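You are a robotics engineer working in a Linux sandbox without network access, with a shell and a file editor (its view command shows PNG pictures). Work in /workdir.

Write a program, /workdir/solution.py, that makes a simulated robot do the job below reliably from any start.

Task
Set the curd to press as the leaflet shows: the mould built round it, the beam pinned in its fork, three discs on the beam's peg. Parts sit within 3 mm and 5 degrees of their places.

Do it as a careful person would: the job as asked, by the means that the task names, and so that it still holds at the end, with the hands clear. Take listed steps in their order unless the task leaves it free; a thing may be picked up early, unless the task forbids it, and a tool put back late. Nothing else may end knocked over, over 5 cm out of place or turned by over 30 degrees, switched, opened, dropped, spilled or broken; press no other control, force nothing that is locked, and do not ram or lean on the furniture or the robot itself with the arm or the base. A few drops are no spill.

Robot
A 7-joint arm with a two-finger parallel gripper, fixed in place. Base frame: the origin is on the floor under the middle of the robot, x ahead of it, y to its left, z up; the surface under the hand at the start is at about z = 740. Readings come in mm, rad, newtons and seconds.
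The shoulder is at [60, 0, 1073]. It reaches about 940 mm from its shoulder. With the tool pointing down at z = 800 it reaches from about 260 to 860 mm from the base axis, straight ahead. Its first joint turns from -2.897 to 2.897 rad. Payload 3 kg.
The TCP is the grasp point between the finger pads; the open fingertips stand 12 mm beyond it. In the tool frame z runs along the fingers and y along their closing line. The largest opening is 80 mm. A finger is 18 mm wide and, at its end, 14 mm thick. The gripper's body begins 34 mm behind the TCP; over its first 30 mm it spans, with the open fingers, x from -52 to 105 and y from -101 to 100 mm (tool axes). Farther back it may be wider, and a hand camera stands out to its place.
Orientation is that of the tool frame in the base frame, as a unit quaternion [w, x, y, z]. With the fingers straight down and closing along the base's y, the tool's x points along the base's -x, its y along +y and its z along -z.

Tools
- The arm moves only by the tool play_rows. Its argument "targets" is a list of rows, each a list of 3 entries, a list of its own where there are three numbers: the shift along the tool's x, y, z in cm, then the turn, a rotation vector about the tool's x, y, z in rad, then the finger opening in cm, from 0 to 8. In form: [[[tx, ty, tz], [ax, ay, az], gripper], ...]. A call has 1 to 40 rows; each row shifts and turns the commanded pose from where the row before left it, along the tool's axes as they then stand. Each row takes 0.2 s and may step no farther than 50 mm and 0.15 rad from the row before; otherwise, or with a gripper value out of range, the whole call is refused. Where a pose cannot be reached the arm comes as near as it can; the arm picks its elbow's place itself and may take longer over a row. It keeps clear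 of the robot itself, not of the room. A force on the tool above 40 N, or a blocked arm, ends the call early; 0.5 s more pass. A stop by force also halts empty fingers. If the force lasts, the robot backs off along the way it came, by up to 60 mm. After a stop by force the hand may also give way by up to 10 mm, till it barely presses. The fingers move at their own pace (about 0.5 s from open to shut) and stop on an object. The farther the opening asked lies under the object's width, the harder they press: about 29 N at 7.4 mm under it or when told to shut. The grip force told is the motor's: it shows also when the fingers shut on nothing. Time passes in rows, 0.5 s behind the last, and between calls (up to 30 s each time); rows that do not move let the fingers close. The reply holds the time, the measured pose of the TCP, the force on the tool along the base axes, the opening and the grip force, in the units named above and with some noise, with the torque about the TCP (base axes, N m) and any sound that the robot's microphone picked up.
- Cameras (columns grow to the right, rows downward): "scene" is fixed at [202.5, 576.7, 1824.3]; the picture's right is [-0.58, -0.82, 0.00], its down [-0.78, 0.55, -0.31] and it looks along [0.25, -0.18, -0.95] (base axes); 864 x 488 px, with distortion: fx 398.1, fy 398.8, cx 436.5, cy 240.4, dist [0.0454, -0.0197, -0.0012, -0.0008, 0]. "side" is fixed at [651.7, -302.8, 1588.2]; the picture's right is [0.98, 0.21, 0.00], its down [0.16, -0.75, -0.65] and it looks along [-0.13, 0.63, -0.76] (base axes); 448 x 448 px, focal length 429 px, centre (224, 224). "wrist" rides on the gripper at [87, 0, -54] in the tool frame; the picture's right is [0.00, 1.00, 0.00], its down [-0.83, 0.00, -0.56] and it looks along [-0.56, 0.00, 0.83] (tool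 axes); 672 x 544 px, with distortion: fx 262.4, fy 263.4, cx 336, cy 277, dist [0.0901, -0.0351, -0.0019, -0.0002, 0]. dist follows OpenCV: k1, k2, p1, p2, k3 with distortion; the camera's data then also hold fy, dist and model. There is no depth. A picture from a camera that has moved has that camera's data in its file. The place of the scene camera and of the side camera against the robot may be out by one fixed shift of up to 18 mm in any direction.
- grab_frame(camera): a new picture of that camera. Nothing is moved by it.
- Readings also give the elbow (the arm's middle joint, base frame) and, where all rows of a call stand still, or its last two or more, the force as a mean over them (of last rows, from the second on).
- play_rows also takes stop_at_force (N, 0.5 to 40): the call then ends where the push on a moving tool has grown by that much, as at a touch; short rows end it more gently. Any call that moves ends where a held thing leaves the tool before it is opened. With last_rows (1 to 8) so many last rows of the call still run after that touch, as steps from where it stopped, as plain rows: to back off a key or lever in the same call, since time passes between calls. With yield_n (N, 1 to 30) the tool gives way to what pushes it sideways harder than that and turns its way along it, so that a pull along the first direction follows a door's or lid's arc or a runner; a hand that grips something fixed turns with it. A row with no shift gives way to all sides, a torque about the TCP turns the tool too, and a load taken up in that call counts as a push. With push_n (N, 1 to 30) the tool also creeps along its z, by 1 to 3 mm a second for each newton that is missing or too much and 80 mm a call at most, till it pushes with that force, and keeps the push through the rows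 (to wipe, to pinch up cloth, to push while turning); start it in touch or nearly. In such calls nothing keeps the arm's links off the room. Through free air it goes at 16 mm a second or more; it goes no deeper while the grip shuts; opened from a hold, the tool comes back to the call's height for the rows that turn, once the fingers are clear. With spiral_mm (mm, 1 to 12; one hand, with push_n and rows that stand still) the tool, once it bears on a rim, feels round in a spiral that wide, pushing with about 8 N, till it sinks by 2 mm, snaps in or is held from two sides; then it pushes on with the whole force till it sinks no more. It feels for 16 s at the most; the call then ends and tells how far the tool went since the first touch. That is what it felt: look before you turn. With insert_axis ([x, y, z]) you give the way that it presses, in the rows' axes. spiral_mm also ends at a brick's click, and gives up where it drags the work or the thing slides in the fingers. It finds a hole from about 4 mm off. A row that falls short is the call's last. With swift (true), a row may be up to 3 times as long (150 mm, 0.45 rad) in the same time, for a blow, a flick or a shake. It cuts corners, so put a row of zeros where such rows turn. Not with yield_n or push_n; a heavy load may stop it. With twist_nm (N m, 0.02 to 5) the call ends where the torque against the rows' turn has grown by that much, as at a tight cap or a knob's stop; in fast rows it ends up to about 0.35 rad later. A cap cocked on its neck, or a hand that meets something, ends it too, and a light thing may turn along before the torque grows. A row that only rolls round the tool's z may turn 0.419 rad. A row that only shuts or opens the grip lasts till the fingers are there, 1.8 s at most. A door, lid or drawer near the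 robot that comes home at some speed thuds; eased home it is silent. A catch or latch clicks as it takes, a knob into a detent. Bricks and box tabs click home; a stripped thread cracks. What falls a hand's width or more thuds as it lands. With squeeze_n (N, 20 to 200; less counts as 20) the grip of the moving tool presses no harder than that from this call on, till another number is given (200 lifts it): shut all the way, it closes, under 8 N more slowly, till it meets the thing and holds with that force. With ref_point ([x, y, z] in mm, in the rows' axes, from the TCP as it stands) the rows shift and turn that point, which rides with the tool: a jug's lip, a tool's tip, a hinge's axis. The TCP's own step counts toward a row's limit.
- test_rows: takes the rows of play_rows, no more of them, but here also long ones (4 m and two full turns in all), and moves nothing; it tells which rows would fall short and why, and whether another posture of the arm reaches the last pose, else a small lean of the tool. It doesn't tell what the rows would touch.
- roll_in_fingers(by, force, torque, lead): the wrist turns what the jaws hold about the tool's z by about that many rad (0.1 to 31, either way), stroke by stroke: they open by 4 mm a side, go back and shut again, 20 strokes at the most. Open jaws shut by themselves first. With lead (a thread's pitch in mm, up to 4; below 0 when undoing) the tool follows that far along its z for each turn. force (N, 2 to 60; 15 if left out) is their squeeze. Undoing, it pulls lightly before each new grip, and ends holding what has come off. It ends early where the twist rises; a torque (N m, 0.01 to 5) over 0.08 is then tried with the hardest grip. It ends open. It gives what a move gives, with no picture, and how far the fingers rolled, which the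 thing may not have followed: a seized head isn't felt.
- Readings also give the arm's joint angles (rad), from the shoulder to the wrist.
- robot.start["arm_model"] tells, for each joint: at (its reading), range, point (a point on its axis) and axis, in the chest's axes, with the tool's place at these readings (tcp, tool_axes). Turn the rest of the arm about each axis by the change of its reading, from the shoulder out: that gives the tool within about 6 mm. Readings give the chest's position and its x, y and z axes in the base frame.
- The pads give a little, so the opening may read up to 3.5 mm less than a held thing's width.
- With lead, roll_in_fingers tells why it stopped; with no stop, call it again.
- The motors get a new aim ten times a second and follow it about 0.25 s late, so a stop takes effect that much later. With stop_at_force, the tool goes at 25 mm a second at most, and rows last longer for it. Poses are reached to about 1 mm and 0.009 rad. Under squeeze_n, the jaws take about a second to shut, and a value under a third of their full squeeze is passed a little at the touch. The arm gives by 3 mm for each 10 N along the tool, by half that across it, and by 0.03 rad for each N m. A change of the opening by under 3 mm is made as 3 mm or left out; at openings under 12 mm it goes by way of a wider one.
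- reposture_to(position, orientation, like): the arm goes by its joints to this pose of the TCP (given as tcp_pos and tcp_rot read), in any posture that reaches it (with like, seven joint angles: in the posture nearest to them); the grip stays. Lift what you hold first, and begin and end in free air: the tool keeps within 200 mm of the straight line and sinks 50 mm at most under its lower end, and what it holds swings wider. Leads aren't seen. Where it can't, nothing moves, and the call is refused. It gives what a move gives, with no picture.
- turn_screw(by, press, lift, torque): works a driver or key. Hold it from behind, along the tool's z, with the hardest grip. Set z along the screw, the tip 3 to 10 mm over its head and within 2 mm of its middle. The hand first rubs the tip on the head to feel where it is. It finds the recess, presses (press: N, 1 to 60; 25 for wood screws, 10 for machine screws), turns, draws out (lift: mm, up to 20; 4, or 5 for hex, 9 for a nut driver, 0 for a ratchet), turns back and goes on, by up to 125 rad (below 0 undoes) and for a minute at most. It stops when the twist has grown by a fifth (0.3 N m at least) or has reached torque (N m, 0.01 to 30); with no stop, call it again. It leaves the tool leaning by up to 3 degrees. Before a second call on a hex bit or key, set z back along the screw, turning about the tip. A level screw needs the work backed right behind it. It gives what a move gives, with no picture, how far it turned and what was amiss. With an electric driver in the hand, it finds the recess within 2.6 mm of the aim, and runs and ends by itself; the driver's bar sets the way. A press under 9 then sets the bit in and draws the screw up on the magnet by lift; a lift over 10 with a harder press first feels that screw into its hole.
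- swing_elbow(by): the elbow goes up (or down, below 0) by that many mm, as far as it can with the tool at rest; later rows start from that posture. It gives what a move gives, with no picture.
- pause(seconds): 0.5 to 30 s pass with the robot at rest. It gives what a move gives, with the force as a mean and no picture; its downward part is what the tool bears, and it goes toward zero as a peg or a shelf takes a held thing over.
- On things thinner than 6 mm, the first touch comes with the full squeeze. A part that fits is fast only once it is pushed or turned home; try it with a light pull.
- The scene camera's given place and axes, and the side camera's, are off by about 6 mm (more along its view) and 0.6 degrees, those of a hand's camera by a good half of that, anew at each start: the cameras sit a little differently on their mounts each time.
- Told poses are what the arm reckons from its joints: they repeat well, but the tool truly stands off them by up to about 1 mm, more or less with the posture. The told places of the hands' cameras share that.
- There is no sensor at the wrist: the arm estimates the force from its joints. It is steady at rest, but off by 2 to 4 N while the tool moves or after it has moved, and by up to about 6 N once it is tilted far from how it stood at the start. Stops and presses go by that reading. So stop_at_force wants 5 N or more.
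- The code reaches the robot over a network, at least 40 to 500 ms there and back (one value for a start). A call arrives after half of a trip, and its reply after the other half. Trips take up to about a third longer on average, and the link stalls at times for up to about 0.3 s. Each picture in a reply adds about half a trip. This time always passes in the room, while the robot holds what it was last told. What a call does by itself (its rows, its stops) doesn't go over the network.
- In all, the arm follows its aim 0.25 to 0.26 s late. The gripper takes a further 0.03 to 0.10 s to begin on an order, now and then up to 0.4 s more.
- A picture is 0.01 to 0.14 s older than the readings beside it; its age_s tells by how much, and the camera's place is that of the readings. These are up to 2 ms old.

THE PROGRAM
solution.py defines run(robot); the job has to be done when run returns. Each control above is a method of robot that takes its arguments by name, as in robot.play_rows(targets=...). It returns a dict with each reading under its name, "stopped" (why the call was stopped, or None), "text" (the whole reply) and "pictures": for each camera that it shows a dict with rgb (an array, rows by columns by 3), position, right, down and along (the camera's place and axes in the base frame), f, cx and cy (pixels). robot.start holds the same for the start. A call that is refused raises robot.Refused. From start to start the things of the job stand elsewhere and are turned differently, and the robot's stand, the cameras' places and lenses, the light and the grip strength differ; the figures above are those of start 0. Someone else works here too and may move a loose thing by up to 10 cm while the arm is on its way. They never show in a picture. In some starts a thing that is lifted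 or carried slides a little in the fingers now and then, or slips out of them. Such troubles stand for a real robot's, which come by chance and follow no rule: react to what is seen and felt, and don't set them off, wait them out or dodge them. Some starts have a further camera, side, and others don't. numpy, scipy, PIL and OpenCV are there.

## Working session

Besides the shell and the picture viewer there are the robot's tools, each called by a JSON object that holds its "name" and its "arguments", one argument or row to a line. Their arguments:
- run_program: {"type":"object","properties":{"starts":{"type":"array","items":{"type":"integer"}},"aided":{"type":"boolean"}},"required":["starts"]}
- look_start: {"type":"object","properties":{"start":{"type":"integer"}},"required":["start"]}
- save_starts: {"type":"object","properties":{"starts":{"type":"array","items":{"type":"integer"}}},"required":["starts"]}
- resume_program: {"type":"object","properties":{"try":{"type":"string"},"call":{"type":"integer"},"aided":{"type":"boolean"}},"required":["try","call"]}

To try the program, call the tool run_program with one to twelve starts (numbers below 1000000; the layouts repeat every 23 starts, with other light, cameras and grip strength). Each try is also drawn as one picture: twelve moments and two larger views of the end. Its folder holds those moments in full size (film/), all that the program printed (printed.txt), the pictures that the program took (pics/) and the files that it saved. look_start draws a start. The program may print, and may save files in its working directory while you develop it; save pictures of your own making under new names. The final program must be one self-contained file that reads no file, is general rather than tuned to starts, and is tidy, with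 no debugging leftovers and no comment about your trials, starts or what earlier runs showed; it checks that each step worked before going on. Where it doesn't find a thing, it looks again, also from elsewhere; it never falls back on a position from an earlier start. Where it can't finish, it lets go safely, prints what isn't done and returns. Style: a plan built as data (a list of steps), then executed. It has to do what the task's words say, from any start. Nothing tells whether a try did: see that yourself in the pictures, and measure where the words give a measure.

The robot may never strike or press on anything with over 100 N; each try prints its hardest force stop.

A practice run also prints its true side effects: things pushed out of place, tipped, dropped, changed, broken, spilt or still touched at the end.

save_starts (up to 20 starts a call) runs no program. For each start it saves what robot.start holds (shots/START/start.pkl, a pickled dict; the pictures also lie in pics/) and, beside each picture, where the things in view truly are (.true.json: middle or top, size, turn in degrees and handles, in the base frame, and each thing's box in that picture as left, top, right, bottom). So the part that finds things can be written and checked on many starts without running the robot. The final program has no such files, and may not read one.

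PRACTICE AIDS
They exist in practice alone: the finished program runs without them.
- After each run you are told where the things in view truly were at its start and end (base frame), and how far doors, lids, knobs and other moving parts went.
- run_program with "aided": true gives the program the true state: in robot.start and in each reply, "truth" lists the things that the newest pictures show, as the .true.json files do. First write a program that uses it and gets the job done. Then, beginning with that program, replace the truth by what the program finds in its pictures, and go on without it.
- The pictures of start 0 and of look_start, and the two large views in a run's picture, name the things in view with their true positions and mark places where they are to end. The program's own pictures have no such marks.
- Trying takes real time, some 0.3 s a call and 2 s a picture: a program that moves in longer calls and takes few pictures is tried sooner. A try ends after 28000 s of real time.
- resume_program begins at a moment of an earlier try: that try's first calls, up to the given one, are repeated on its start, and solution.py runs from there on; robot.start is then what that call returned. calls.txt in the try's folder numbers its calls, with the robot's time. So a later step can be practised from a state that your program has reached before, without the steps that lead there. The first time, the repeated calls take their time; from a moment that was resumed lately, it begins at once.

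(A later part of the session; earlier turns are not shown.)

```bash
cd /workdir && cat src/c_view.py src/d_find.py
```

```text
# ---------------------------------------------------------------- pictures and model fits

CAMERA = frame((87, 0, -54), Rotation.from_matrix(
    [[0, -0.8267, -0.5627], [1, 0, 0], [0, -0.5627, 0.8267]]).as_matrix())
FINGER = Shape([(-9.5, 9.5, 0, 14.5, -8, 12), (-10.5, 10.5, 1, 20, -20, -8), (-11.5, 11.5, 1, 27, -35, -20)],
               spacing=4.0)
FINGER_MASK = Shape([(-10.7, 10.7, -1.5, 15.5, -10, 12.8), (-12, 12, 0, 22, -24, -6), (-13.5, 13.5, 0, 31, -40, -19)])
PALM = Shape([(-19, 19, -102, 102, -48, -34), (-24, 24, -102, 102, -70, -48), (-29, 29, -102, 102, -104, -70),
              (-40, 40, -90, 90, -150, -104), (-52, -19, -16.5, 16.5, -84, -45), (73, 110, -13, 13, -86, -48),
              (29, 73, -7, 7, -104, -68)], spacing=7.0)
PALM_MASK = Shape([(-19, 19.5, -103, 103, -100, -33)])
HALF_TURN = flat(0, 0, 0, np.pi)
EDGE_FLOOR = 0.02

# Each colour as ranges of warmth (log red over blue), greenness and log brightness, relative to the table's.
ANY = (-9, 9)
COLOURS = {
    "table": ((-0.2, 0.16), (-0.06, 0.06), ANY),
    "blue": ((-9, -0.22), ANY, ANY),
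    "wood": ((0.48, 9), (-0.15, 0.115), ANY),
    "pine": ((0.56, 9), (0.022, 0.115), ANY),
    "brown": ((0.42, 9), (-0.15, 0.02), (-9, 0.1)),
    "cloth": ((0.3, 0.62), (0.022, 0.1), (-0.75, 9)),
    "iron": ((0.15, 0.42), (-0.045, 0.03), (-9, -0.22)),
    "red": ((0.5, 9), (-9, -0.19), ANY),
    "paper": ((0.2, 0.55), (-0.04, 0.04), (-0.3, 9)),
}
COLOUR_BLUR = (0.08, 0.02, 0.15)


def hand_bodies(tool, width, palm=PALM, finger=FINGER):
    return [(palm, tool)] + [(finger, tool @ side @ flat(0, width / 2, 0)) for side in (np.eye(4), HALF_TURN)]


def table_colour(views):
    """Log colour of the table: the bluest large area of the pictures."""
    logs = np.log(np.vstack([view.rgb[::6, ::6].reshape(-1, 3) for view in views]) + 8)
    blueness = logs[:, 2] - logs[:, 0]
    return np.median(logs[np.abs(blueness - np.percentile(blueness, 90)) < 0.08], axis=0)


class View:
    """One picture with its camera. `mount` is the camera's true pose in the frame it is told to have."""

    def __init__(self, picture, width=None, mount=None, table=None):
        self.rgb = cv2.GaussianBlur(np.asarray(picture["rgb"], np.float32), (0, 0), 0.6)
        axes = np.array([picture[k] for k in ("right", "down", "along")], float).T
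        self.told = frame(picture["position"], Rotation.from_matrix(axes).as_matrix())
        self.focal = np.array([picture["f"], picture.get("fy", picture["f"])], float)
        self.middle = np.array([picture["cx"], picture["cy"]], float) - 0.5
        self.dist = np.array(picture.get("dist", np.zeros(5)), float)
        self.size = np.array(self.rgb.shape[1::-1])
        self.width, self.tool = width, self.told @ inv(CAMERA)
        self.hand = [] if width is None else hand_bodies(self.tool, width, PALM_MASK, FINGER_MASK)
        self.table, self.maps = table, {}
        self.set_mount(np.eye(4) if mount is None else mount)

    def set_mount(self, mount):
        self.pose = self.told @ mount
        self.eye = self.pose[:3, 3]

    def correct(self, skew):
        """Move the camera and the hand from where they were told to be to where they are."""
        self.pose, self.tool = skew @ self.pose, skew @ self.tool
        self.eye, self.hand = self.pose[:3, 3], [(shape, skew @ T) for shape, T in self.hand]

    def project(self, P):
        """Pixels of points; points behind or far beside the camera land far outside the picture."""
        local = (P - self.eye) @ self.pose[:3, :3]
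        xy = local[..., :2] / np.maximum(local[..., 2:], 1e-3)
        x, y = xy[..., 0], xy[..., 1]
        r2 = np.minimum(x * x + y * y, 3.0)
        k1, k2, p1, p2, k3 = self.dist
        gain = 1 + r2 * (k1 + r2 * (k2 + r2 * k3))
        x, y = np.clip(x, -9, 9), np.clip(y, -9, 9)
        bent = np.stack([x * gain + 2 * p1 * x * y + p2 * (r2 + 2 * x * x),
                         y * gain + 2 * p2 * x * y + p1 * (r2 + 2 * y * y)], -1)
        return bent * self.focal + self.middle

    def rays(self, pixels):
        norm = (np.asarray(pixels, float).reshape(-1, 1, 2) - self.middle) / self.focal
        xy = cv2.undistortPoints(norm, np.eye(3), self.dist).reshape(-1, 2)
        return np.c_[xy, np.ones(len(xy))] @ self.pose[:3, :3].T

    def inside(self, pixels, margin=4):
        return ((pixels > margin) & (pixels < self.size - 1 - margin)).all(-1)

    def sample(self, pixels, image=None):
        """Interpolated values at an array of pixels."""
        image = self.rgb if image is None else image
        count = pixels[..., 0].size
        grid = np.zeros((-(-max(count, 1) // 1024) * 1024, 2), np.float32)
        grid[:count] = pixels.reshape(-1, 2)
        values = cv2.remap(image, grid.reshape(-1, 1024, 2), None, cv2.INTER_LINEAR, borderMode=cv2.BORDER_REPLICATE)
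        return values.reshape(len(grid), -1)[:count].reshape(pixels.shape[:-1] + image.shape[2:])

    def colour(self, name):
        """How well each pixel has the named colour, from 0 to 1."""
        if name not in self.maps:
            red, green, blue = cv2.split(np.log(cv2.GaussianBlur(self.rgb, (0, 0), 0.8) + 8) - np.float32(self.table))
            fit = np.ones_like(red)
            features = (red - blue, green - (red + blue) / 2, (red + green + blue) / 3)
            for value, (low, high), blur in zip(features, COLOURS[name], COLOUR_BLUR):
                fit *= np.clip(np.minimum(value - low, high - value) / blur + 0.5, 0, 1)
            self.maps[name] = fit
        return self.maps[name]

    def cover(self, bodies):
        """Mask of the pixels that the bodies or the hand cover."""
        grid = np.mgrid[1:self.size[0]:3, 1:self.size[1]:3].T
        rays, covered = self.rays(grid), np.zeros(grid[..., 0].size, bool)
        for shape, T in list(bodies) + self.hand:
            covered |= np.isfinite(shape.hit(apply(inv(T), self.eye), rays @ T[:3, :3], -1.5))
        return cv2.resize(np.float32(covered).reshape(grid.shape[:2]), None, fx=3, fy=3)

    def sees(self, P, bodies):
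        """Which points lie in the picture with none of the bodies, nor the hand, before them."""
        free = self.inside(self.project(P))
        for shape, T in list(bodies) + self.hand:
            ahead = np.flatnonzero(free)
            back = inv(T)
            free[ahead] = shape.hit(apply(back, self.eye), (P[ahead] - self.eye) @ T[:3, :3], 0.25) > 1
        return free

    def normals(self, P, tangents):
        """Pixels of edge points and the unit normals of the edges there."""
        pixels = self.project(P)
        along = unit(self.project(P + 0.1 * tangents) - pixels)
        return pixels, np.stack([-along[..., 1], along[..., 0]], -1)

    def contrast(self, pixels, normals, line, reach):
        """Edge strength across each point at half-pixel steps, pooled with its neighbours on the line."""
        steps = np.arange(-2 * reach - 2, 2 * reach + 3) / 2
        across = pixels[:, None] + steps[:, None] * normals[:, None]
        along = (normals[:, ::-1] * (1, -1))[:, None]
        profile = sum(self.sample(across + k * along) for k in (-1.2, 0, 1.2)) / 3
        slope = profile[:, 2:] - profile[:, :-2]
        pooled, count = slope.copy(), np.ones(len(slope))
        joined = np.flatnonzero((line[1:] == line[:-1]) & (np.linalg.norm(np.diff(pixels, axis=0), axis=1) < 16))
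        for a, b in ((joined, joined + 1), (joined + 1, joined)):
            pooled[a] += slope[b]
            count[a] += 1
        level = profile.mean((1, 2)) + 40
        return steps[1:-1], np.linalg.norm(pooled, axis=2) / (count * level)[:, None]

    def find_edges(self, pixels, normals, line, reach):
        """Offset (px) to the most likely picture edge along each normal, and a weight for it."""
        steps, strength = self.contrast(pixels, normals, line, reach)
        left, mid, right = strength[:, :-2], strength[:, 1:-1], strength[:, 2:]
        trust = np.clip(mid / EDGE_FLOOR - 1, 0, None)
        trust = np.where((mid >= left) & (mid > right), trust / (trust + 2), 0)
        best = (trust * np.exp(-0.5 * (steps[1:-1] / (0.6 * reach)) ** 2)).argmax(1)
        a, b, c, trust = (values[np.arange(len(best)), best] for values in (left, mid, right, trust))
        return steps[1:-1][best] + np.clip(0.25 * (a - c) / np.minimum(a - 2 * b + c, -1e-9), -0.25, 0.25), trust


ON_TABLE = (20, 20, 0.3, 0.002, 0.002, 0.3)
EDGE_WEIGHT = 0.2  # Neighbouring edge points err together, so each counts for less.


def visible_edges(view, shape, pose, others):
    """The shape's edge points (in its own frame) that the view shows, with tangents, lines and weights."""
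    P, tangents, line, convex = shape.edges(apply(inv(pose), view.eye))
    world = apply(pose, P)
    seen = view.sees(world, [(shape, pose), *others])
    across = 1 - (unit(world - view.eye) * (tangents @ pose[:3, :3].T)).sum(1) ** 2
    seen &= across > 0.06
    return P[seen], tangents[seen], line[seen], np.where(convex, 1.0, 0.25)[seen] * np.minimum(1.5 * across[seen], 1)


def edge_terms(view, pose, edges, reach):
    """Places of the edge points, their misfits (px), weights, and the misfits' change per mm of shift."""
    P, tangents, line, weight = edges
    P = apply(pose, P)
    pixels, normals = view.normals(P, tangents @ pose[:3, :3].T)
    misfit, trust = view.find_edges(pixels, normals, line, reach)
    slope = ((view.project(P[:, None] + 0.05 * np.eye(3)) - pixels[:, None]) * normals[:, None]).sum(2) / 0.05
    return P, misfit, EDGE_WEIGHT * weight * trust / (1 + (misfit / (0.45 * reach)) ** 2) ** 2, slope


def refine(shape, start, views, others, spread=ON_TABLE, reaches=(6, 4, 3, 2, 2), axes=None, prior=None):
    """Fit a shape's edges to the pictures. `spread` is how far the pose may be from the prior, along `axes`."""
    turn = np.kron(np.eye(2), np.eye(3) if axes is None else axes[:3, :3])
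    stiffness = turn @ np.diag(1 / np.square(spread)) @ turn.T
    pose, prior, edges = start, start if prior is None else prior, []
    for i, reach in enumerate(reaches):
        if i in (0, len(reaches) - 2):
            edges = [visible_edges(view, shape, pose, others) for view in views]
        H, g = stiffness.copy(), -stiffness @ offset(pose, prior)
        for view, seen in zip(views, edges):
            if len(seen[0]) > 3:
                P, misfit, weight, slope = edge_terms(view, pose, seen, reach)
                J = np.c_[slope, np.cross(P - pose[:3, 3], slope)]
                H += J.T @ (J * weight[:, None])
                g += J.T @ (weight * misfit)
        pose = nudged(pose, np.linalg.solve(H, g))
    return pose


def support(shape, pose, views, others, slack=1.0):
    """The share of the shape's visible edges that the pictures confirm, and how many points were visible."""
    found = total = 0.0
    for view in views:
        P, tangents, line, weight = visible_edges(view, shape, pose, others)
        if len(P) > 3:
            pixels, normals = view.normals(apply(pose, P), tangents @ pose[:3, :3].T)
            misfit, trust = view.find_edges(pixels, normals, line, int(slack) + 1)
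            found += (weight * np.minimum(2 * trust, 1) * (np.abs(misfit) < slack)).sum()
            total += weight.sum()
    return found / max(total, 1), total


def colour_share(kind, pose, views, others):
    """The share of a thing's visible surface that has its colour, and how many points were visible."""
    shares = []
    for view in views:
        eye, rays = apply(inv(pose), view.eye), kind.core - apply(inv(pose), view.eye)
        surface = apply(pose, eye + rays * np.minimum(kind.patch.hit(eye, rays), 1)[:, None])
        surface = surface[view.sees(surface, [(kind.shape, pose), *others])]
        shares.extend(view.sample(view.project(surface), view.colour(kind.colour)))
    return (np.mean(shares) if shares else 0.0), len(shares)


def calibrate(shape, pose, views, others, mount):
    """Fit a fixed shape's pose together with the way the hand camera sits on its mount."""
    stiffness = np.diag(1 / np.square((20, 20, 0.15, 0.001, 0.001, 0.3, 3, 3, 3, 0.01, 0.01, 0.01)))
    prior = flat(*pose[:2, 3], TABLE_Z, yaw_of(pose))
    for reach in (8, 7, 6, 5, 4, 3, 3, 2, 2, 2):
        H, g = stiffness.copy(), -stiffness @ np.r_[offset(pose, prior), offset(mount, np.eye(4))]
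        for view in views:
            view.set_mount(mount)
            seen = visible_edges(view, shape, pose, others)
            if len(seen[0]) > 3:
                P, misfit, weight, slope = edge_terms(view, pose, seen, reach)
                local = slope @ view.pose[:3, :3]
                J = np.c_[slope, np.cross(P - pose[:3, 3], slope), -local, -np.cross(apply(inv(view.pose), P), local)]
                H += J.T @ (J * weight[:, None])
                g += J.T @ (weight * misfit)
        step = np.linalg.solve(H, g)
        pose, mount = nudged(pose, step[:6]), mount @ frame(step[6:9], step[9:])
    for view in views:
        view.set_mount(mount)
    return pose, mount


# ---------------------------------------------------------------- finding things

CELL = 2.5


class Search:
    """Looks for things in a set of views, inside a rectangle (x0, y0, x1, y1) of the table."""

    def __init__(self, views, area, known):
        self.views, self.known = views, []
        self.grid = np.stack(np.meshgrid(np.arange(area[0], area[2], CELL), np.arange(area[1], area[3], CELL)), -1)
        self.covers = [view.cover([]) for view in views]
        for body in known:
            self.add(body)

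    def add(self, body):
        """Take a thing as known, so that its pixels count for nothing else."""
        self.known.append(body)
        self.covers = [np.maximum(cover, view.cover([body])) for view, cover in zip(self.views, self.covers)]

    def plan_view(self, colour, heights):
        """Map of the columns that show the colour at all of the heights."""
        total, count = np.zeros(self.grid.shape[:2], np.float32), np.full(self.grid.shape[:2], 0.05, np.float32)
        coarse = np.float32(self.grid[::4, ::4])
        place = np.float32(np.stack(np.meshgrid(*[np.arange(n) / 4 for n in self.grid.shape[1::-1]]), -1))
        for view, cover in zip(self.views, self.covers):
            fit, free = 1.0, 1.0
            for z in heights:
                pixels = np.float32(view.project(np.dstack([coarse, np.full(coarse.shape[:2], z)])))
                pixels = cv2.remap(pixels, place, None, cv2.INTER_LINEAR, borderMode=cv2.BORDER_REPLICATE)
                fit = np.minimum(fit, cv2.remap(view.colour(colour), pixels, None, cv2.INTER_LINEAR))
                free = np.minimum(free, 1 - cv2.remap(cover, pixels, None, cv2.INTER_LINEAR, borderValue=1))
            total += fit * free
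            count += free
        return total / count

    def peaks(self, plan, weigh, radius, turns, number):
        """Best (score, x, y, yaw) of a template on the map; `weigh` gives it for points in its own frame."""
        half = int(radius / CELL) + 1
        cells = np.stack(np.meshgrid(*[np.arange(-half, half + 1) * CELL] * 2), -1)
        scores = np.array([cv2.filter2D(plan, -1, np.float32(weigh(cells @ flat(0, 0, 0, yaw)[:2, :2])),
                                        borderType=cv2.BORDER_CONSTANT) for yaw in turns])
        best, found = scores.max(0), []
        for _ in range(number):
            row, col = np.unravel_index(best.argmax(), best.shape)
            if best[row, col] < 0.25:
                break
            around = np.s_[max(row - 3, 0):row + 4, max(col - 3, 0):col + 4]
            local = scores[(slice(None),) + around].reshape(len(turns), -1)
            found.append([(top, *self.grid[around].reshape(-1, 2)[cell], yaw)
                          for top, cell, yaw in zip(local.max(1), local.argmax(1), turns)
                          if top > best[row, col] - 0.06])
            best[np.linalg.norm(self.grid - self.grid[row, col], axis=2) < 0.6 * radius] = 0
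        return found

    def guesses(self, kind, lie, level, number):
        """For each likely place, the poses in which the kind, lying as `lie` on `level`, fits the colours."""
        corners = apply(lie, kind.patch.points)
        middle = (corners.min(0) + corners.max(0))[:2] / 2
        radius = np.linalg.norm(corners[:, :2] - middle, axis=1).max() + 14
        steps = np.arange(-radius, radius, 1.5)
        cells = np.stack(np.meshgrid(steps, steps), -1).reshape(-1, 2) + middle
        heights = np.linspace(corners[:, 2].min() + 1, corners[:, 2].max() - 1, 24 if radius > 100 else 10)
        slices = np.array([kind.patch.depth(apply(inv(lie), np.c_[cells, np.full(len(cells), z)]), solid=True) < 0
                           for z in heights])
        wide = slices.sum(1) > 0.6 * slices.sum(1).max()
        print_ = np.uint8(slices[wide].any(0)).reshape(len(steps), -1)
        away = cv2.distanceTransform(1 - print_, cv2.DIST_L2, 3) * 1.5

        def weigh(P):
            gap = cv2.remap(away, np.float32((P + radius) / 1.5), None, cv2.INTER_LINEAR, borderValue=99)
            inner, halo = gap < 0.5, (gap > 3) & (gap < 11)
            return inner / inner.sum() - 0.8 * halo / halo.sum()

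        upright = abs(lie[2, 2]) > 0.99
        span = 2 * np.pi / (kind.symmetry if upright else 1)
        turns = [0.0] if kind.round and upright else np.linspace(0, span, int(span / min(8 / radius, 0.2)), False)
        plan = self.plan_view(kind.colour, level + heights[wide][[0, -1]])
        return [[flat(x, y, level, yaw) @ shifted(lie, (*-middle, 0)) for _, x, y, yaw in place]
                for place in self.peaks(plan, weigh, radius, turns, number)]

    def best_views(self, shape, pose, number=3):
        """The views that show the most of a thing, and from near."""
        P = apply(pose, shape.points[::len(shape.points) // 40 + 1])
        worth = [view.sees(P, self.known).mean() / np.linalg.norm(view.eye - P.mean(0)) for view in self.views]
        return [self.views[i] for i in np.argsort(worth)[::-1][:number]]

    def confirm(self, kind, poses, spread=ON_TABLE, contents=()):
        """Refine the most promising of the poses: (score from 0 to 1, pose). `contents` lie in the thing."""
        members = [(kind, UPRIGHT), *contents]
        shape = Group([(member.shape, T) for member, T in members], UPRIGHT) if contents else kind.shape
        views = self.best_views(kind.shape, poses[0])
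        if len(poses) > 4:
            poses = sorted(poses, key=lambda T: -support(shape, T, views[:2], self.known, 2.5)[0])[:4]
        found = []
        for pose in poses:
            pose = refine(shape, pose, views, self.known, spread)
            around = self.known + [(shape, pose)] * bool(contents)
            found.append((np.mean([evidence(member, pose @ T, views, around) for member, T in members]), pose))
        return max(found, key=lambda pair: pair[0])

    def candidates(self, kind, lies=(UPRIGHT,), level=TABLE_Z, number=3, contents=()):
        """All (score, pose) worth a look, the best first."""
        places = [poses for lie in lies for poses in self.guesses(kind, lie, level, number)]
        if contents:
            places = [poses + [T @ HALF_TURN for T in poses] for poses in places]
        return sorted((self.confirm(kind, poses, contents=contents) for poses in places), key=lambda pair: -pair[0])

    def polish(self, kind, pose):
        return best_fit(kind, beside(pose, 6), self.best_views(kind.shape, pose), self.known)

    def table_rim(self):
        """The outline of the table top."""
        bare = cv2.erode(np.uint8(self.plan_view("table", [TABLE_Z]) > 0.7), np.ones((3, 3), np.uint8))
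        _, labels, stats, _ = cv2.connectedComponentsWithStats(bare)
        largest = labels == 1 + stats[1:, cv2.CC_STAT_AREA].argmax()
        return cv2.convexHull(np.float32(self.grid[largest]))[:, 0]

    def leaflet(self):
        """The leaflet by its lower edge: table before a straight line and at its ends, but none behind it."""
        def weigh(P):
            x, y = np.abs(P[..., 0]), P[..., 1]
            inner, front = (x < 205) & (y > 4) & (y < 22), (x < 205) & (y < -6) & (y > -24)
            ends = (x > 220) & (x < 250) & (y > 0) & (y < 22)
            return 0.4 * front / front.sum() + 0.6 * ends / ends.sum() - inner / inner.sum()

        plan = self.plan_view("table", [TABLE_Z + 3])
        places = self.peaks(plan, weigh, 252, np.linspace(0, 2 * np.pi, 120, False), 3)
        found = [self.confirm(LEAFLET, [flat(x, y, TABLE_Z, yaw) @ LEAFLET_LEAN for _, x, y, yaw in place],
                              (30, 30, 3, 0.02, 0.02, 0.3)) for place in places]
        return sorted(found, key=lambda pair: -pair[0])


def evidence(kind, pose, views, others):
    """From 0 to 1: how well edges and colour in the views agree with the thing lying at this pose."""
    edges, count = support(kind.shape, pose, views, others, {CURD: 2.0, LEAFLET: 2.5}.get(kind, 1.0))
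    return edges * colour_share(kind, pose, views, others)[0] * min(count / 20, 1)


def beside(pose, step):
    """The pose, and the poses round it in its own plane."""
    steps = ((0, 0), (1, 0), (-1, 0), (0, 1), (0, -1), (1, 1), (-1, 1), (1, -1), (-1, -1))
    return [pose @ flat(dx * step, dy * step, 0) for dx, dy in steps]


def best_fit(kind, starts, views, others, spread=ON_TABLE, axes=None, prior=None):
    """(evidence, pose) of the best fit from the starting poses, which are tried until one is plainly right."""
    best = (-1.0, starts[0])
    for start in starts:
        fit = refine(kind.shape, start, views, others, spread, axes=axes, prior=prior)
        score = evidence(kind, fit, views, others)
        if score > best[0] + 0.02:
            best = (score, fit)
        if best[0] > 0.85:
            break
    return best
```

```bash
cd /workdir && cat src/e_arm.py src/f_plan.py
```

```text
# ---------------------------------------------------------------- the arm

DOWN = frame(rot=np.diag([-1.0, 1, -1]))
UP = np.array([0, 0, 1.0])
MAX_ROWS = 40


class Trouble(Exception):
    """Something did not go as planned; the text says what."""


class Linkage:
    """The arm's geometry: which poses it reaches with ease, and where its links are then."""

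    def __init__(self, start):
        model = start["arm_model"]
        chest = frame(start["chest position"], np.array(start["chest axes"], float).T)
        self.rest, self.range = np.array(model["at"]), np.array(model["range"])
        self.points, self.axes = apply(chest, model["point"]), unit(model["axis"]) @ chest[:3, :3].T
        self.tool = chest @ frame(model["tcp"], Rotation.from_matrix(np.array(model["tool_axes"]).T).as_matrix())
        self.shoulder = self.points[1]

    def polar(self, point):
        """Radius and bearing of a point about the first joint."""
        x, y = (point - self.shoulder)[:2]
        return np.hypot(x, y), np.arctan2(y, x)

    def split(self, tool):
        """Radius, bearing, height, heading and lean of a tool pose. The heading is the one the wrist can take."""
        radius, bearing = self.polar(tool[:3, 3])
        middle = bearing - self.range[6].mean()
        heading = middle + wrap(yaw_of(tool @ DOWN) - middle)
        return np.r_[radius, bearing, tool[2, 3], heading, rotvec(flat(0, 0, 0, -heading) @ tool @ DOWN)]

    def join(self, values):
        radius, bearing, z, heading = values[:4]
        x, y = self.shoulder[:2] + radius * np.array([np.cos(bearing), np.sin(bearing)])
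        return flat(x, y, z, heading) @ frame(rot=values[4:]) @ DOWN

    def forward(self, angles):
        """A point on each joint's axis, the axes, and the tool's pose."""
        T, points, axes = np.eye(4), [], []
        for point, axis, turn in zip(self.points, self.axes, angles - self.rest):
            points.append(apply(T, point))
            axes.append(T[:3, :3] @ axis)
            R = cv2.Rodrigues(axis * turn)[0]
            T = T @ frame(point - R @ point, R)
        return np.array(points), np.array(axes), T @ self.tool

    def may_reach(self, tool):
        """A quick test that rules out poses which are plainly too far."""
        wrist = apply(tool, (0, 0, -207)) - self.shoulder
        ahead = abs(wrist @ tool[:3, 2])
        return np.hypot(ahead, np.sqrt(wrist @ wrist - ahead ** 2) - 88) < 718

    def posture(self, tool):
        """Joint angles with the elbow up that reach the pose, or None."""
        _, bearing, _, heading = self.split(tool)[:4]
        angles = np.array([bearing, 0.4, 0, 1.7, 0, 1.1, bearing - heading])
        moving = np.arange(7) != 2
        for _ in range(14):
            points, axes, now = self.forward(angles)
            miss = np.r_[(tool - now)[:3, 3] / 300, cv2.Rodrigues(tool[:3, :3] @ now[:3, :3].T)[0].ravel()]
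            if np.abs(miss).max() < 0.003:
                return angles
            J = np.c_[np.cross(axes, now[:3, 3] - points) / 300, axes].T * moving
            step = J.T @ np.linalg.solve(J @ J.T + 1e-3 * np.eye(6), miss)
            angles = np.clip(angles + step / max(1, np.abs(step).max() / 0.7), *self.range.T)
        return None

    def strain(self, angles):
        """0 for an easy posture, growing to 1 at a joint's limit or with the arm stretched out."""
        room = np.minimum(angles - self.range[:, 0], self.range[:, 1] - angles).min()
        stretch = np.linalg.norm(self.forward(angles)[0][5] - self.shoulder)
        return max(0, 1 - room / 0.4, (stretch - 660) / 55, (270 - stretch) / 85)

    def links(self, angles):
        """Centres and radii of balls that cover the wrist and the forearm."""
        points, axes, tool = self.forward(angles)
        wrist, forearm, side = points[5], axes[4], axes[5]
        balls = [(apply(tool, (0, 0, -z)), 49) for z in (140, 175, 210, 245)]
        balls.append(((wrist + balls[2][0]) / 2, 52))
        balls += [(wrist - back * forearm + out * side, radius) for back, out, radius in (
            (0, 0, 53), (0, 45, 55), (0, 85, 52), (55, 85, 47), (105, 75, 48), (160, 50, 56), (215, 15, 62),
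            (270, 0, 62), (330, 0, 66))]
        return np.array([ball[0] for ball in balls]), np.array([ball[1] for ball in balls])

    def swing(self, a, b, pace=35.0):
        """Poses from a to b, in an arc about the first joint, about `pace` mm apart."""
        a, b = self.split(a), self.split(b)
        d = np.abs(b - a)
        length = np.linalg.norm([d[0], d[1] * max(a[0], b[0]), d[2]])
        count = int(max(length / pace, (d[3] + np.linalg.norm(d[4:])) * 300 / pace)) + 1
        return [self.join(a + (b - a) * (i + 1) / count) for i in range(count)]


def straight(a, b, pace):
    """Poses on the line from a to b, at most `pace` mm apart."""
    step = offset(b, a)
    count = int(max(np.linalg.norm(step[:3]) / pace, np.linalg.norm(step[3:]) / min(0.1, pace / 100))) + 1
    return [nudged(a, step * (i + 1) / count) for i in range(count)]


def distance(a, b):
    return np.linalg.norm((a - b)[:3, 3])


class Arm:
    """Moves the tool. `tool` is its measured pose, `aim` the pose that the arm is holding it toward."""

    def __init__(self, robot):
        self.robot, self.linkage = robot, Linkage(robot.start)
        self.opening, self.held_width = min(robot.start["grip_width"], 80.0), 0.0
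        self.read(robot.start)
        self.aim = self.tool

    def read(self, reply):
        w, x, y, z = reply["tcp_rot"]
        self.tool = frame(reply["tcp_pos"], Rotation.from_quat([x, y, z, w]).as_matrix())
        self.width, self.stopped, self.elbow = reply["grip_width"], reply["stopped"], np.array(reply["elbow"])

    def reckon(self, path, in_touch):
        """The aim after a call. Small misses are mostly friction, so only a part of them is believed."""
        if self.stopped and (not in_touch or "measured" in self.stopped):
            return self.tool
        if self.stopped:
            fine = [T for a, b in zip(path, path[1:]) for T in straight(a, b, 0.1)]
            return min(fine, key=lambda T: distance(T, self.tool))
        miss = offset(self.tool, path[-1])
        shares = 0.3 + 0.3 * np.linalg.norm(miss[:3]), 0.2 + 40 * np.linalg.norm(miss[3:])
        return path[-1] if in_touch else nudged(path[-1], miss * np.minimum(np.repeat(shares, 3), 1))

    def play(self, poses, **options):
        """Go through the poses; tells why the arm stopped early, if it did."""
        for i in range(0, len(poses), MAX_ROWS):
            path = [self.aim] + poses[i:i + MAX_ROWS]
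            steps = [inv(a) @ b for a, b in zip(path, path[1:])]
            rows = [[(step[:3, 3] / 10).tolist(), rotvec(step).tolist(), self.opening / 10] for step in steps]
            self.read(self.robot.play_rows(targets=rows, **options))
            self.aim = self.reckon(path, "stop_at_force" in options)
            if self.width < self.held_width - 3.5:
                raise Trouble("it slipped out of the fingers")
            if self.stopped:
                break
        return self.stopped

    def follow(self, poses):
        """Go through free air."""
        if self.play(poses + poses[-1:]):
            raise Trouble(f"the arm stopped on its way ({self.stopped})")

    def move(self, target, pace=20.0, within=1.0):
        """Go straight to a pose through free air, and close in on it."""
        for _ in range(4):
            self.follow(straight(self.aim, target, pace))
            if distance(self.tool, target) < within and np.linalg.norm(offset(self.tool, target)[3:]) < 0.011 * within:
                return
        if distance(self.tool, target) > 2 * within + 2:
            raise Trouble("the arm does not reach its aim")

    def feel(self, target, near, pace=1.0, force=6.0):
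        """Go toward a pose until something is in the way; tells whether the tool came within `near` of it."""
        return not self.play(straight(self.aim, target, pace), stop_at_force=force) or distance(self.tool, target) < near

    def grip(self, opening, **options):
        self.opening, self.held_width = float(np.clip(opening, 0, 80)), 0.0
        self.play([self.aim] * 3, **options)

    def raise_elbow(self):
        """The elbow drifts sideways by itself; bring it back to where the plans expect it."""
        angles = self.linkage.posture(self.tool)
        if angles is not None and np.linalg.norm(self.linkage.forward(angles)[0][3] - self.elbow) > 60:
            self.read(self.robot.swing_elbow(by=200))
            self.aim = self.tool


# ---------------------------------------------------------------- grips and routes

X, Y = np.eye(3)[:2]
LEANS = np.radians([0, 8, -8, 16, -16, 25, -25, 35, -35, 45, -45])
STEEP = np.radians(np.arange(-63, 64, 7))
# The room that the fingers, the gripper's body and the arm's links need at least, and would like to have (mm).
NEED, WISH = np.array([0.8, 3.0, 5.0]), np.array([3.0, 12.0, 35.0])
CARRY_ROOM, CARRY_HEIGHT = 18.0, 85.0


class Grip:
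    """The tool's pose in a part's frame, the width between the pads, and how little we like it."""

    def __init__(self, pose, width, cost):
        self.pose, self.width, self.cost = pose, width, cost


def pinches(width, closing, tips, way=-UP, leans=LEANS):
    """Grips that close along `closing`, with the fingertips coming along `way` as far as one of `tips`.
    A tip is x, y, z and its cost."""
    grips = []
    for *tip, cost in tips:
        for side in (1, -1):
            axes = frame(rot=np.array([np.cross(side * closing, way), side * closing, way]).T)
            for lean in leans:
                tcp = np.array(tip) - way * (12 * np.cos(lean) + 9.5 * abs(np.sin(lean)))
                grips.append(Grip(shifted(axes @ frame(rot=lean * Y), tcp), width,
                                  cost + (2.0 if lean < 0 else 1.5) * lean ** 2))
    return grips


GRIPS = {
    BEAKER: (pinches(51, Y, [(0, 0, 26, 0), (0, 0, 33, 0.7)])
             + pinches(49, Y, [(10, 0, z, 2) for z in (22, 32)], X, STEEP)
             + pinches(46, Y, [(0, 0, 22, 2)], UP, STEEP)),
    DRAIN: (pinches(6, Y, [(x, 52, 13.8, abs(x) / 50) for x in (0, 18, -18, 36, -36, 55, -55)])
            + pinches(6, X, [(x, y, 13.8, 0.8 + abs(y) / 60) for x in (72, -72) for y in (0, 18, -18, 35, -35)])
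            + pinches(6, Y, [(x, -52, 13.8, 0.6 + abs(x) / 60) for x in (26, -26, 55, -55)])
            + pinches(26, X, [(0, -68, 8.5, 1.5)])),
    SHORT: (pinches(8, Y, [(x, 0, z, abs(abs(x) - 18) / 40 + (z - 41) / 20)
                           for x in (18, -18, 8, -8, 32, -32) for z in (41, 47)])
            + pinches(8, Y, [(x, 0, 55, 2) for x in (-18, -5)], X, STEEP)
            + pinches(66.2, UP, [(x, -2.4, 33.1, 2) for x in (-18, -5, 5, 18)], -Y, STEEP)),
    LONG: (pinches(8, Y, [(x, 0, 46.5, abs(x) / 20) for x in (0, 14, -14, 28, -28)])
           + pinches(8, Y, [(x, 0, 50, 2) for x in (-36, -25)], X, STEEP)
           + pinches(59.3, UP, [(x, -2.4, 29.65, 2) for x in (-30, -15, 15, 30)], -Y, STEEP)),
    CURD: pinches(50, Y, [(x, 0, z, abs(x) / 20 + (z - 16) / 15) for x in (0, 10, -10, 20, -20) for z in (16, 23, 29)]),
    LID: [grip for turn in np.radians([0, 22.5, -22.5, 45, -45, 67.5, -67.5, 90])
          for grip in pinches(28, flat(0, 0, 0, turn)[:3, 0], [(0, 0, 15, 0.3 * abs(turn))])],
    PEG: (pinches(21.6, Y, [(0, 0, 22, 0), (0, 0, 29, 0.6)])
          + pinches(21.6, Y, [(8.5, 0, z, 2) for z in (26, 33)], X, STEEP)
          + pinches(21.6, Y, [(0, 0, 26, 2)], UP, STEEP)),
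    BEAM: pinches(16, Y, [(x, 0, z, abs(x + 85) / 90 + (z - 4) / 10) for x in range(-100, 100, 15)
                          for z in (4, 10, 15)]),
    PIN: (pinches(18.8, X, [(0, -11.5, -7.5, 0), (0, -14, -7.5, 0.4)])
          + pinches(18.8, X, [(0, -15, 0, 2)], -Y, STEEP)),
    DISC: pinches(53, Y, [(0, 0, 2, 0), (0, 0, 5, 1), (0, 0, 7.5, 3)]),
}
ROLLS = {SHORT: (0, 0.1, -0.1), LONG: (0, 0.1, -0.1), CURD: (0, 0.1, -0.1, 0.2, -0.2),
         DRAIN: (0, 0.1, -0.1, 0.2, -0.2, 0.3, -0.3)}


def alike(kind, pose):
    """The poses in which a thing looks and works the same."""
    count = 24 if kind.round else kind.symmetry
    return [pose @ flat(0, 0, 0, 2 * np.pi * i / count) for i in range(count)]


def room_for(shape, pose, bodies, enough=30.0):
    """How far a shape is from the table and from the bodies, up to `enough`."""
    least = min(lowest(shape, pose) - TABLE_Z, enough)
    for body in bodies:
        if least > 0:
            least = gap(shape, pose, *body, least)
    return least


def roofed(shapes, bodies):
    """Whether something hangs over the shapes, so that they cannot be lifted straight up."""
    floor = min(lowest(*shape) for shape in shapes)
    return any(gap(shape, raised(T, height), *roof, 9) < 8 for roof in bodies if lowest(*roof) > floor + 55
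               for height in range(20, 260, 25) for shape, T in shapes)


class Move:
    """A way to take a part from the pose `source` to the pose `goal`: it is gripped at `pick`, from `opening`."""

    def __init__(self, cost=np.inf, grip=None, source=None, pick=None, opening=0.0, goal=None):
        self.cost, self.grip, self.source, self.pick, self.opening, self.goal = cost, grip, source, pick, opening, goal


class Planner:
    """Finds poses and ways that the arm can take without touching anything."""

    def __init__(self, linkage):
        self.linkage = linkage

    def link_room(self, angles, bodies):
        centres, radii = self.linkage.links(angles)
        heights = np.array([body.shape.centre @ body.pose[2, :3] + body.pose[2, 3] + body.shape.radius for body in bodies])
        tall = [body for body, top in zip(bodies, heights) if top + WISH[2] > (centres[:, 2] - radii).min()]
        distances = [centres[:, 2] - TABLE_Z] + [shape.depth(apply(inv(T), centres), solid=True) for shape, T in tall]
        return (np.min(distances, 0) - radii).min()

    def cost(self, tool, opening, bodies):
        """How awkward it is to come down to a pose from above; inf if it cannot be done."""
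        if tool[2, 2] > -0.3 or abs(tool[2, 1]) > 0.35 or not self.linkage.may_reach(tool):
            return np.inf
        rooms = WISH.copy()
        for i, (shape, T) in zip((1, 0, 0), hand_bodies(tool, opening)):
            rooms[i] = room_for(shape, T, bodies, rooms[i])
            if rooms[i] < NEED[i]:
                return np.inf
        if roofed(hand_bodies(tool, 80), bodies):
            return np.inf
        angles, above = self.linkage.posture(tool), self.linkage.posture(raised(tool, 90))
        if angles is None or above is None:
            return np.inf
        rooms[2], strain = self.link_room(angles, bodies), max(self.linkage.strain(angles), self.linkage.strain(above))
        if rooms[2] < NEED[2] or strain > 1:
            return np.inf
        _, bearing, _, heading = self.linkage.split(tool)[:4]
        tight = np.clip((WISH - rooms) / (WISH - NEED), 0, 1)
        return 2 * strain ** 2 + 2 * (tight ** 2).sum() + 0.04 * (heading - bearing) ** 2

    def pick(self, kind, grip, source, bodies, play, limit):
        """The best way to close a grip on a part. With the hand rolled, the closing pads tip the part up."""
        best, bottom = Move(limit), lowest(kind.shape, source)
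        around = bodies + [Body(kind, source)]
        for roll in ROLLS.get(kind, (0,)):
            extra = grip.cost + (roll != 0) + (roll / 0.2) ** 2
            for T in alike(kind, source) if extra < best.cost else ():
                tool = T @ grip.pose
                side = tool[:3, 1] * np.sign(roll)
                pivot = frame(np.r_[tool[:2, 3] + side[:2] * grip.width / 2, bottom])
                tip = pivot @ frame(rot=np.cross(UP, side) * abs(roll)) @ inv(pivot)
                opening = min(80, grip.width + 2 * (play + (tool[2, 3] + 10 - bottom) * abs(roll)))
                if lowest(kind.shape, tip @ T) > bottom - 1.5:
                    cost = extra + self.cost(tip @ tool, opening, around)
                    if cost < best.cost:
                        best = Move(cost, grip, T, tip @ tool, opening)
        return best

    def transfer(self, kind, source, goals, bodies, play, run_up=np.zeros(3), limit=np.inf):
        """The best move of a part to one of the goals, which it comes to from `run_up` beside."""
        best = Move(limit)
        for grip in () if roofed([(kind.shape, source)], bodies) else sorted(GRIPS[kind], key=lambda grip: grip.cost):
            move = self.pick(kind, grip, source, bodies, play, best.cost - 0.05)
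            if move.grip:
                cost, goal = self.put(kind, grip, goals, bodies, play, run_up)
                if move.cost + cost < best.cost:
                    best = Move(move.cost + cost, grip, move.source, move.pick, move.opening, goal)
        return best

    def put(self, kind, grip, goals, bodies, play, run_up=np.zeros(3)):
        """(cost, pose) of the goal at which a part held in the grip is left most easily."""
        return min(((max(self.cost(shifted(T @ grip.pose, share * run_up), min(grip.width + 2 * play, 80),
                                   bodies + [Body(kind, goal)]) for share in range(1 + run_up.any())), T)
                    for goal in goals for T in alike(kind, goal)), key=lambda pair: pair[0], default=(np.inf, None))

    def free(self, tool, opening, bodies, load=None):
        """Whether the tool, with the (shape, pose in the tool's frame) it carries, can pass through this pose."""
        shapes = ([(load[0], tool @ load[1])] if load else []) + hand_bodies(tool, opening)
        if any(lowest(*shape) < TABLE_Z + CARRY_HEIGHT or room_for(*shape, bodies, CARRY_ROOM) < CARRY_ROOM
               for shape in shapes):
            return False
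        angles = self.linkage.posture(tool)
        return angles is not None and self.linkage.strain(angles) < 1 and self.link_room(angles, bodies) > CARRY_ROOM

    def clear_above(self, tool, *setting):
        """The lowest free pose straight above the tool."""
        poses = (raised(tool, height) for height in range(0, 300, 15))
        return next((T for T in poses if self.free(T, *setting)), raised(tool, 90))

    def route(self, start, end, *setting):
        """Poses that lead up, across at the lowest height that is free, and down to the end.
        Where that is out of reach, the arm draws in and holds the tool upright on its way."""
        first, last = self.clear_above(start, *setting), self.clear_above(end, *setting)
        for drawn_in in (False, True):
            for z in np.arange(max(first[2, 3], last[2, 3]), TABLE_Z + 500, 20.0):
                stops = [raised(T, z - T[2, 3]) for T in (start, end)]
                if drawn_in:
                    sides = [self.linkage.split(T) for T in stops]
                    stops = [first, *(self.linkage.join(np.r_[520, side[1:4], 0, 0, 0]) for side in sides), last]
                across = [T for a, b in zip(stops, stops[1:]) for T in self.linkage.swing(a, b)]
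                if all(self.free(T, *setting) for T in across[::3] + across[1::3] + across[2::3] + stops[:1]):
                    return straight(start, stops[0], 25) + stops[:1] + across + stops[-1:] + straight(stops[-1], end, 25)
        raise Trouble("there is no free way for the arm")
```

```bash
cd /workdir && cat src/g_room.py
```

```text
# ---------------------------------------------------------------- what is where

KIT = ((BEAM, 1), (DRAIN, 1), (RACK, 1), (REST, 1), (LID, 1), (CURD, 1), (BEAKER, 1), (DISC, 3), (PEG, 1))
FOUND = {CURD: 0.6, BEAKER: 0.3, DISC: 0.55, BEAM: 0.52}
ANCHOR = (1.0, 1.0, 0.7, 0.003, 0.003, 0.003)


def found(kind, score):
    return score > FOUND.get(kind, 0.42)


def camera_over(point, heading, tilt, away):
    """The tool pose from which the camera looks at a point, tilted from straight down toward `heading`."""
    camera = flat(*point, heading) @ frame(rot=-tilt * Y) @ DOWN @ flat(0, 0, -away, np.pi / 2)
    return camera @ inv(CAMERA)


def without(bodies, *some):
    return [body for body in bodies if body not in some]


def built_from(kind, bodies):
    """The built thing of a kind, and all that was built after it."""
    built = [body for body in bodies if body.built]
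    return built[[body.kind for body in built].index(kind):]


class Room:
    """The things on the table as the hand camera has shown them, and the arm's way among them."""

    def __init__(self, robot):
        self.robot, self.arm = robot, Arm(robot)
        self.planner = Planner(self.arm.linkage)
        self.bodies, self.mount, self.table, self.rim = [], np.eye(4), None, None
        self.held, self.in_hand, self.skew = None, np.eye(4), np.eye(4)

    def others(self, *bodies):
        return without(self.bodies, *bodies)

    def travel(self, target):
        load = self.held and (self.held.shape, self.in_hand)
        self.arm.follow(self.planner.route(self.arm.aim, target, self.arm.opening, self.others(self.held), load))
        self.arm.raise_elbow()
        if distance(self.arm.tool, target) > 3:
            self.arm.move(target, within=3.0)

    def look(self):
        picture = self.robot.grab_frame(camera="wrist")["pictures"]["wrist"]
        view = View(picture, self.arm.width, self.mount, self.table)
        self.skew = np.eye(4)
        if self.held:
            self.held.pose = view.tool @ self.in_hand
        return view

    def anchor(self, view, base):
        """Correct a view by all that is built, and then by the base kind and what is built on that."""
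        for kind in dict.fromkeys((PRESS, base)):
            parts = built_from(kind, self.bodies)
            pose = parts[0].pose
            skew = pose @ inv(refine(Group(parts, pose), pose, [view], self.others(*parts), ANCHOR, (4, 3, 2, 2)))
            view.correct(skew)
            self.skew = skew @ self.skew
        if self.held:
            self.held.pose = view.tool @ self.in_hand
        return view

    def look_at(self, point, turns, away, tilts=(0.45, 0.2, 0.7, 0.0, -0.25, 0.9)):
        """Pictures of a point from as many sides as there are turns (rad), where the arm can get there."""
        bearing, views = self.arm.linkage.polar(point)[1], []
        for turn in turns:
            poses = (camera_over(point, bearing + turn, tilt, away + more) for more in (0, 40, 80, 140) for tilt in tilts)
            pose = next((T for T in poses if self.planner.free(T, self.arm.opening, self.bodies)
                         and not roofed(hand_bodies(T, 80), self.bodies)), None)
            if pose is not None:
                self.travel(pose)
                views.append(self.look())
        return views

    def table_bearings(self):
        """The first and last bearing under which the fixed camera shows table within reach."""
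        view = View(self.robot.start["pictures"]["scene"])
        view.table = table_colour([view])
        bearings = np.radians(np.arange(-150, 151, 2))
        pixels = view.project(np.array([[self.arm.linkage.join(np.r_[r, bearing, TABLE_Z, 0, 0, 0, 0])[:3, 3]
                                         for r in range(250, 860, 20)] for bearing in bearings]))
        shown = bearings[((view.sample(pixels, view.colour("table")) > 0.5) & view.inside(pixels)).sum(1) > 2]
        return (shown[0], shown[-1]) if len(shown) > 20 else (bearings[30], bearings[-30])

    def sweep(self, stops):
        """Pictures of the whole table from high above it: out along it, and back with the camera turned."""
        first, last = self.table_bearings()
        bearings = np.linspace(first + 0.2, last - 0.2, stops)
        if self.arm.linkage.polar(self.arm.tool[:3, 3])[1] > bearings.mean():
            bearings = bearings[::-1]
        views = []
        for radius, turn, tilt, order in ((645, 0, 0.3, 1), (620, np.pi / 2, 0, -1)):
            for bearing in bearings[::order]:
                point = self.arm.linkage.join(np.r_[radius, bearing, TABLE_Z, 0, 0, 0, 0])[:3, 3]
                self.travel(camera_over(point, bearing + turn, tilt, 400 / np.cos(tilt)))
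                views.append(self.look())
        return views

    def search(self, views, centre=None, reach=0):
        eyes = np.array([view.eye[:2] for view in views])
        low, high = (eyes.min(0) - 450, eyes.max(0) + 450) if centre is None else (centre - reach, centre + reach)
        return Search(views, (*low[:2], *high[:2]), self.bodies)

    def survey(self):
        """Find the press, learn from it how the camera sits on the hand, and find the rest."""
        self.arm.grip(80)
        views = []
        for stops in (5, 8):
            views += self.sweep(stops)
            self.table = table_colour(views)
            for view in views:
                view.table = self.table
            for _, pose in self.search(views).candidates(PRESS, number=2):
                pose, self.mount = calibrate(PRESS.shape, pose, views, [], np.eye(4))
                if evidence(PRESS, pose, views, []) > 0.6:
                    self.bodies.append(Body(PRESS, pose, built=True))
                    return self.take_stock(views)
        raise Trouble("the press is not to be seen")

    def take_stock(self, views):
        press = self.bodies[0]
        self.bodies += [Body(LEAFLET, pose) for score, pose in self.search(views).leaflet()[:1] if score > 0.55]
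        views += self.look_at(apply(press.pose, (-40, -20, PLINTH_Z)), (2.9, 1.5, 0, -1.3), 270)
        search = self.search(views)
        missing = [kind for kind, count in KIT
                   for _ in range(count - self.gather(search, kind, count, contents=CONTENTS.get(kind, ())))]
        self.rim = search.table_rim()
        press.pose, self.mount = calibrate(PRESS.shape, press.pose, views, self.others(press), self.mount)
        for kind in missing:
            self.find(kind, contents=CONTENTS.get(kind, ()))

    def gather(self, search, kind, count=1, lies=(UPRIGHT,), contents=()):
        """Add up to `count` things of a kind, with what they hold, to the known ones; tells how many."""
        fits, taken = search.candidates(kind, lies, TABLE_Z, count + 2, contents), 0
        if not contents:
            fits = sorted((search.polish(kind, pose) for score, pose in fits if score > 0.25), key=lambda fit: -fit[0])
        for score, pose in fits:
            apart = all(distance(pose, body.pose) > 15 for body in self.bodies if body.kind is kind)
            if taken < count and apart and found(kind, score):
                taken += 1
                holder = Body(kind, pose)
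                for body in [holder] + [Body(member, pose @ T, holder=holder) for member, T in contents]:
                    self.bodies.append(body)
                    search.add(body)
        return taken

    def find(self, kind, near=None, contents=()):
        """Look for a thing round the place where it was, and then all over the table."""
        lies = LIES.get(kind, [UPRIGHT])
        if near is not None:
            point = np.r_[near[:2], TABLE_Z]
            search = self.search(self.look_at(point, (0, 1.5, -1.2), 340), point, 150 + kind.shape.radius)
            if self.gather(search, kind, 1, lies, contents):
                return
        if not self.gather(self.search(self.sweep(7)), kind, 1, lies, contents):
            raise Trouble(f"the {kind.name} is not to be seen")

    def free_spots(self, radius, bodies, near):
        """The three handiest places on the table where a thing of that radius leaves room for the hand."""
        low, high = self.rim.min(0), self.rim.max(0)
        spots = np.array([(x, y, TABLE_Z) for x in np.arange(low[0], high[0], 15) for y in np.arange(low[1], high[1], 15)
                          if cv2.pointPolygonTest(self.rim, (float(x), float(y)), True) > radius + 10])
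        spare = np.min([shape.depth(apply(inv(T), spots + height * UP), solid=True) - radius - 0.4 * height
                        for shape, T in bodies for height in (5, 50, 190)], 0)
        reach = np.array([self.arm.linkage.polar(spot)[0] for spot in spots])
        worth = np.minimum(spare, 50) - 0.25 * np.maximum(np.abs(reach - 550) - 70, 0)
        worth -= 0.02 * np.linalg.norm(spots - near, axis=1)
        worth[spare < 8] = -np.inf
        chosen = []
        while len(chosen) < 3 and np.isfinite(worth).any():
            chosen.append(spots[worth.argmax()])
            worth[np.linalg.norm(spots - chosen[-1], axis=1) < 70] = -np.inf
        return chosen
```

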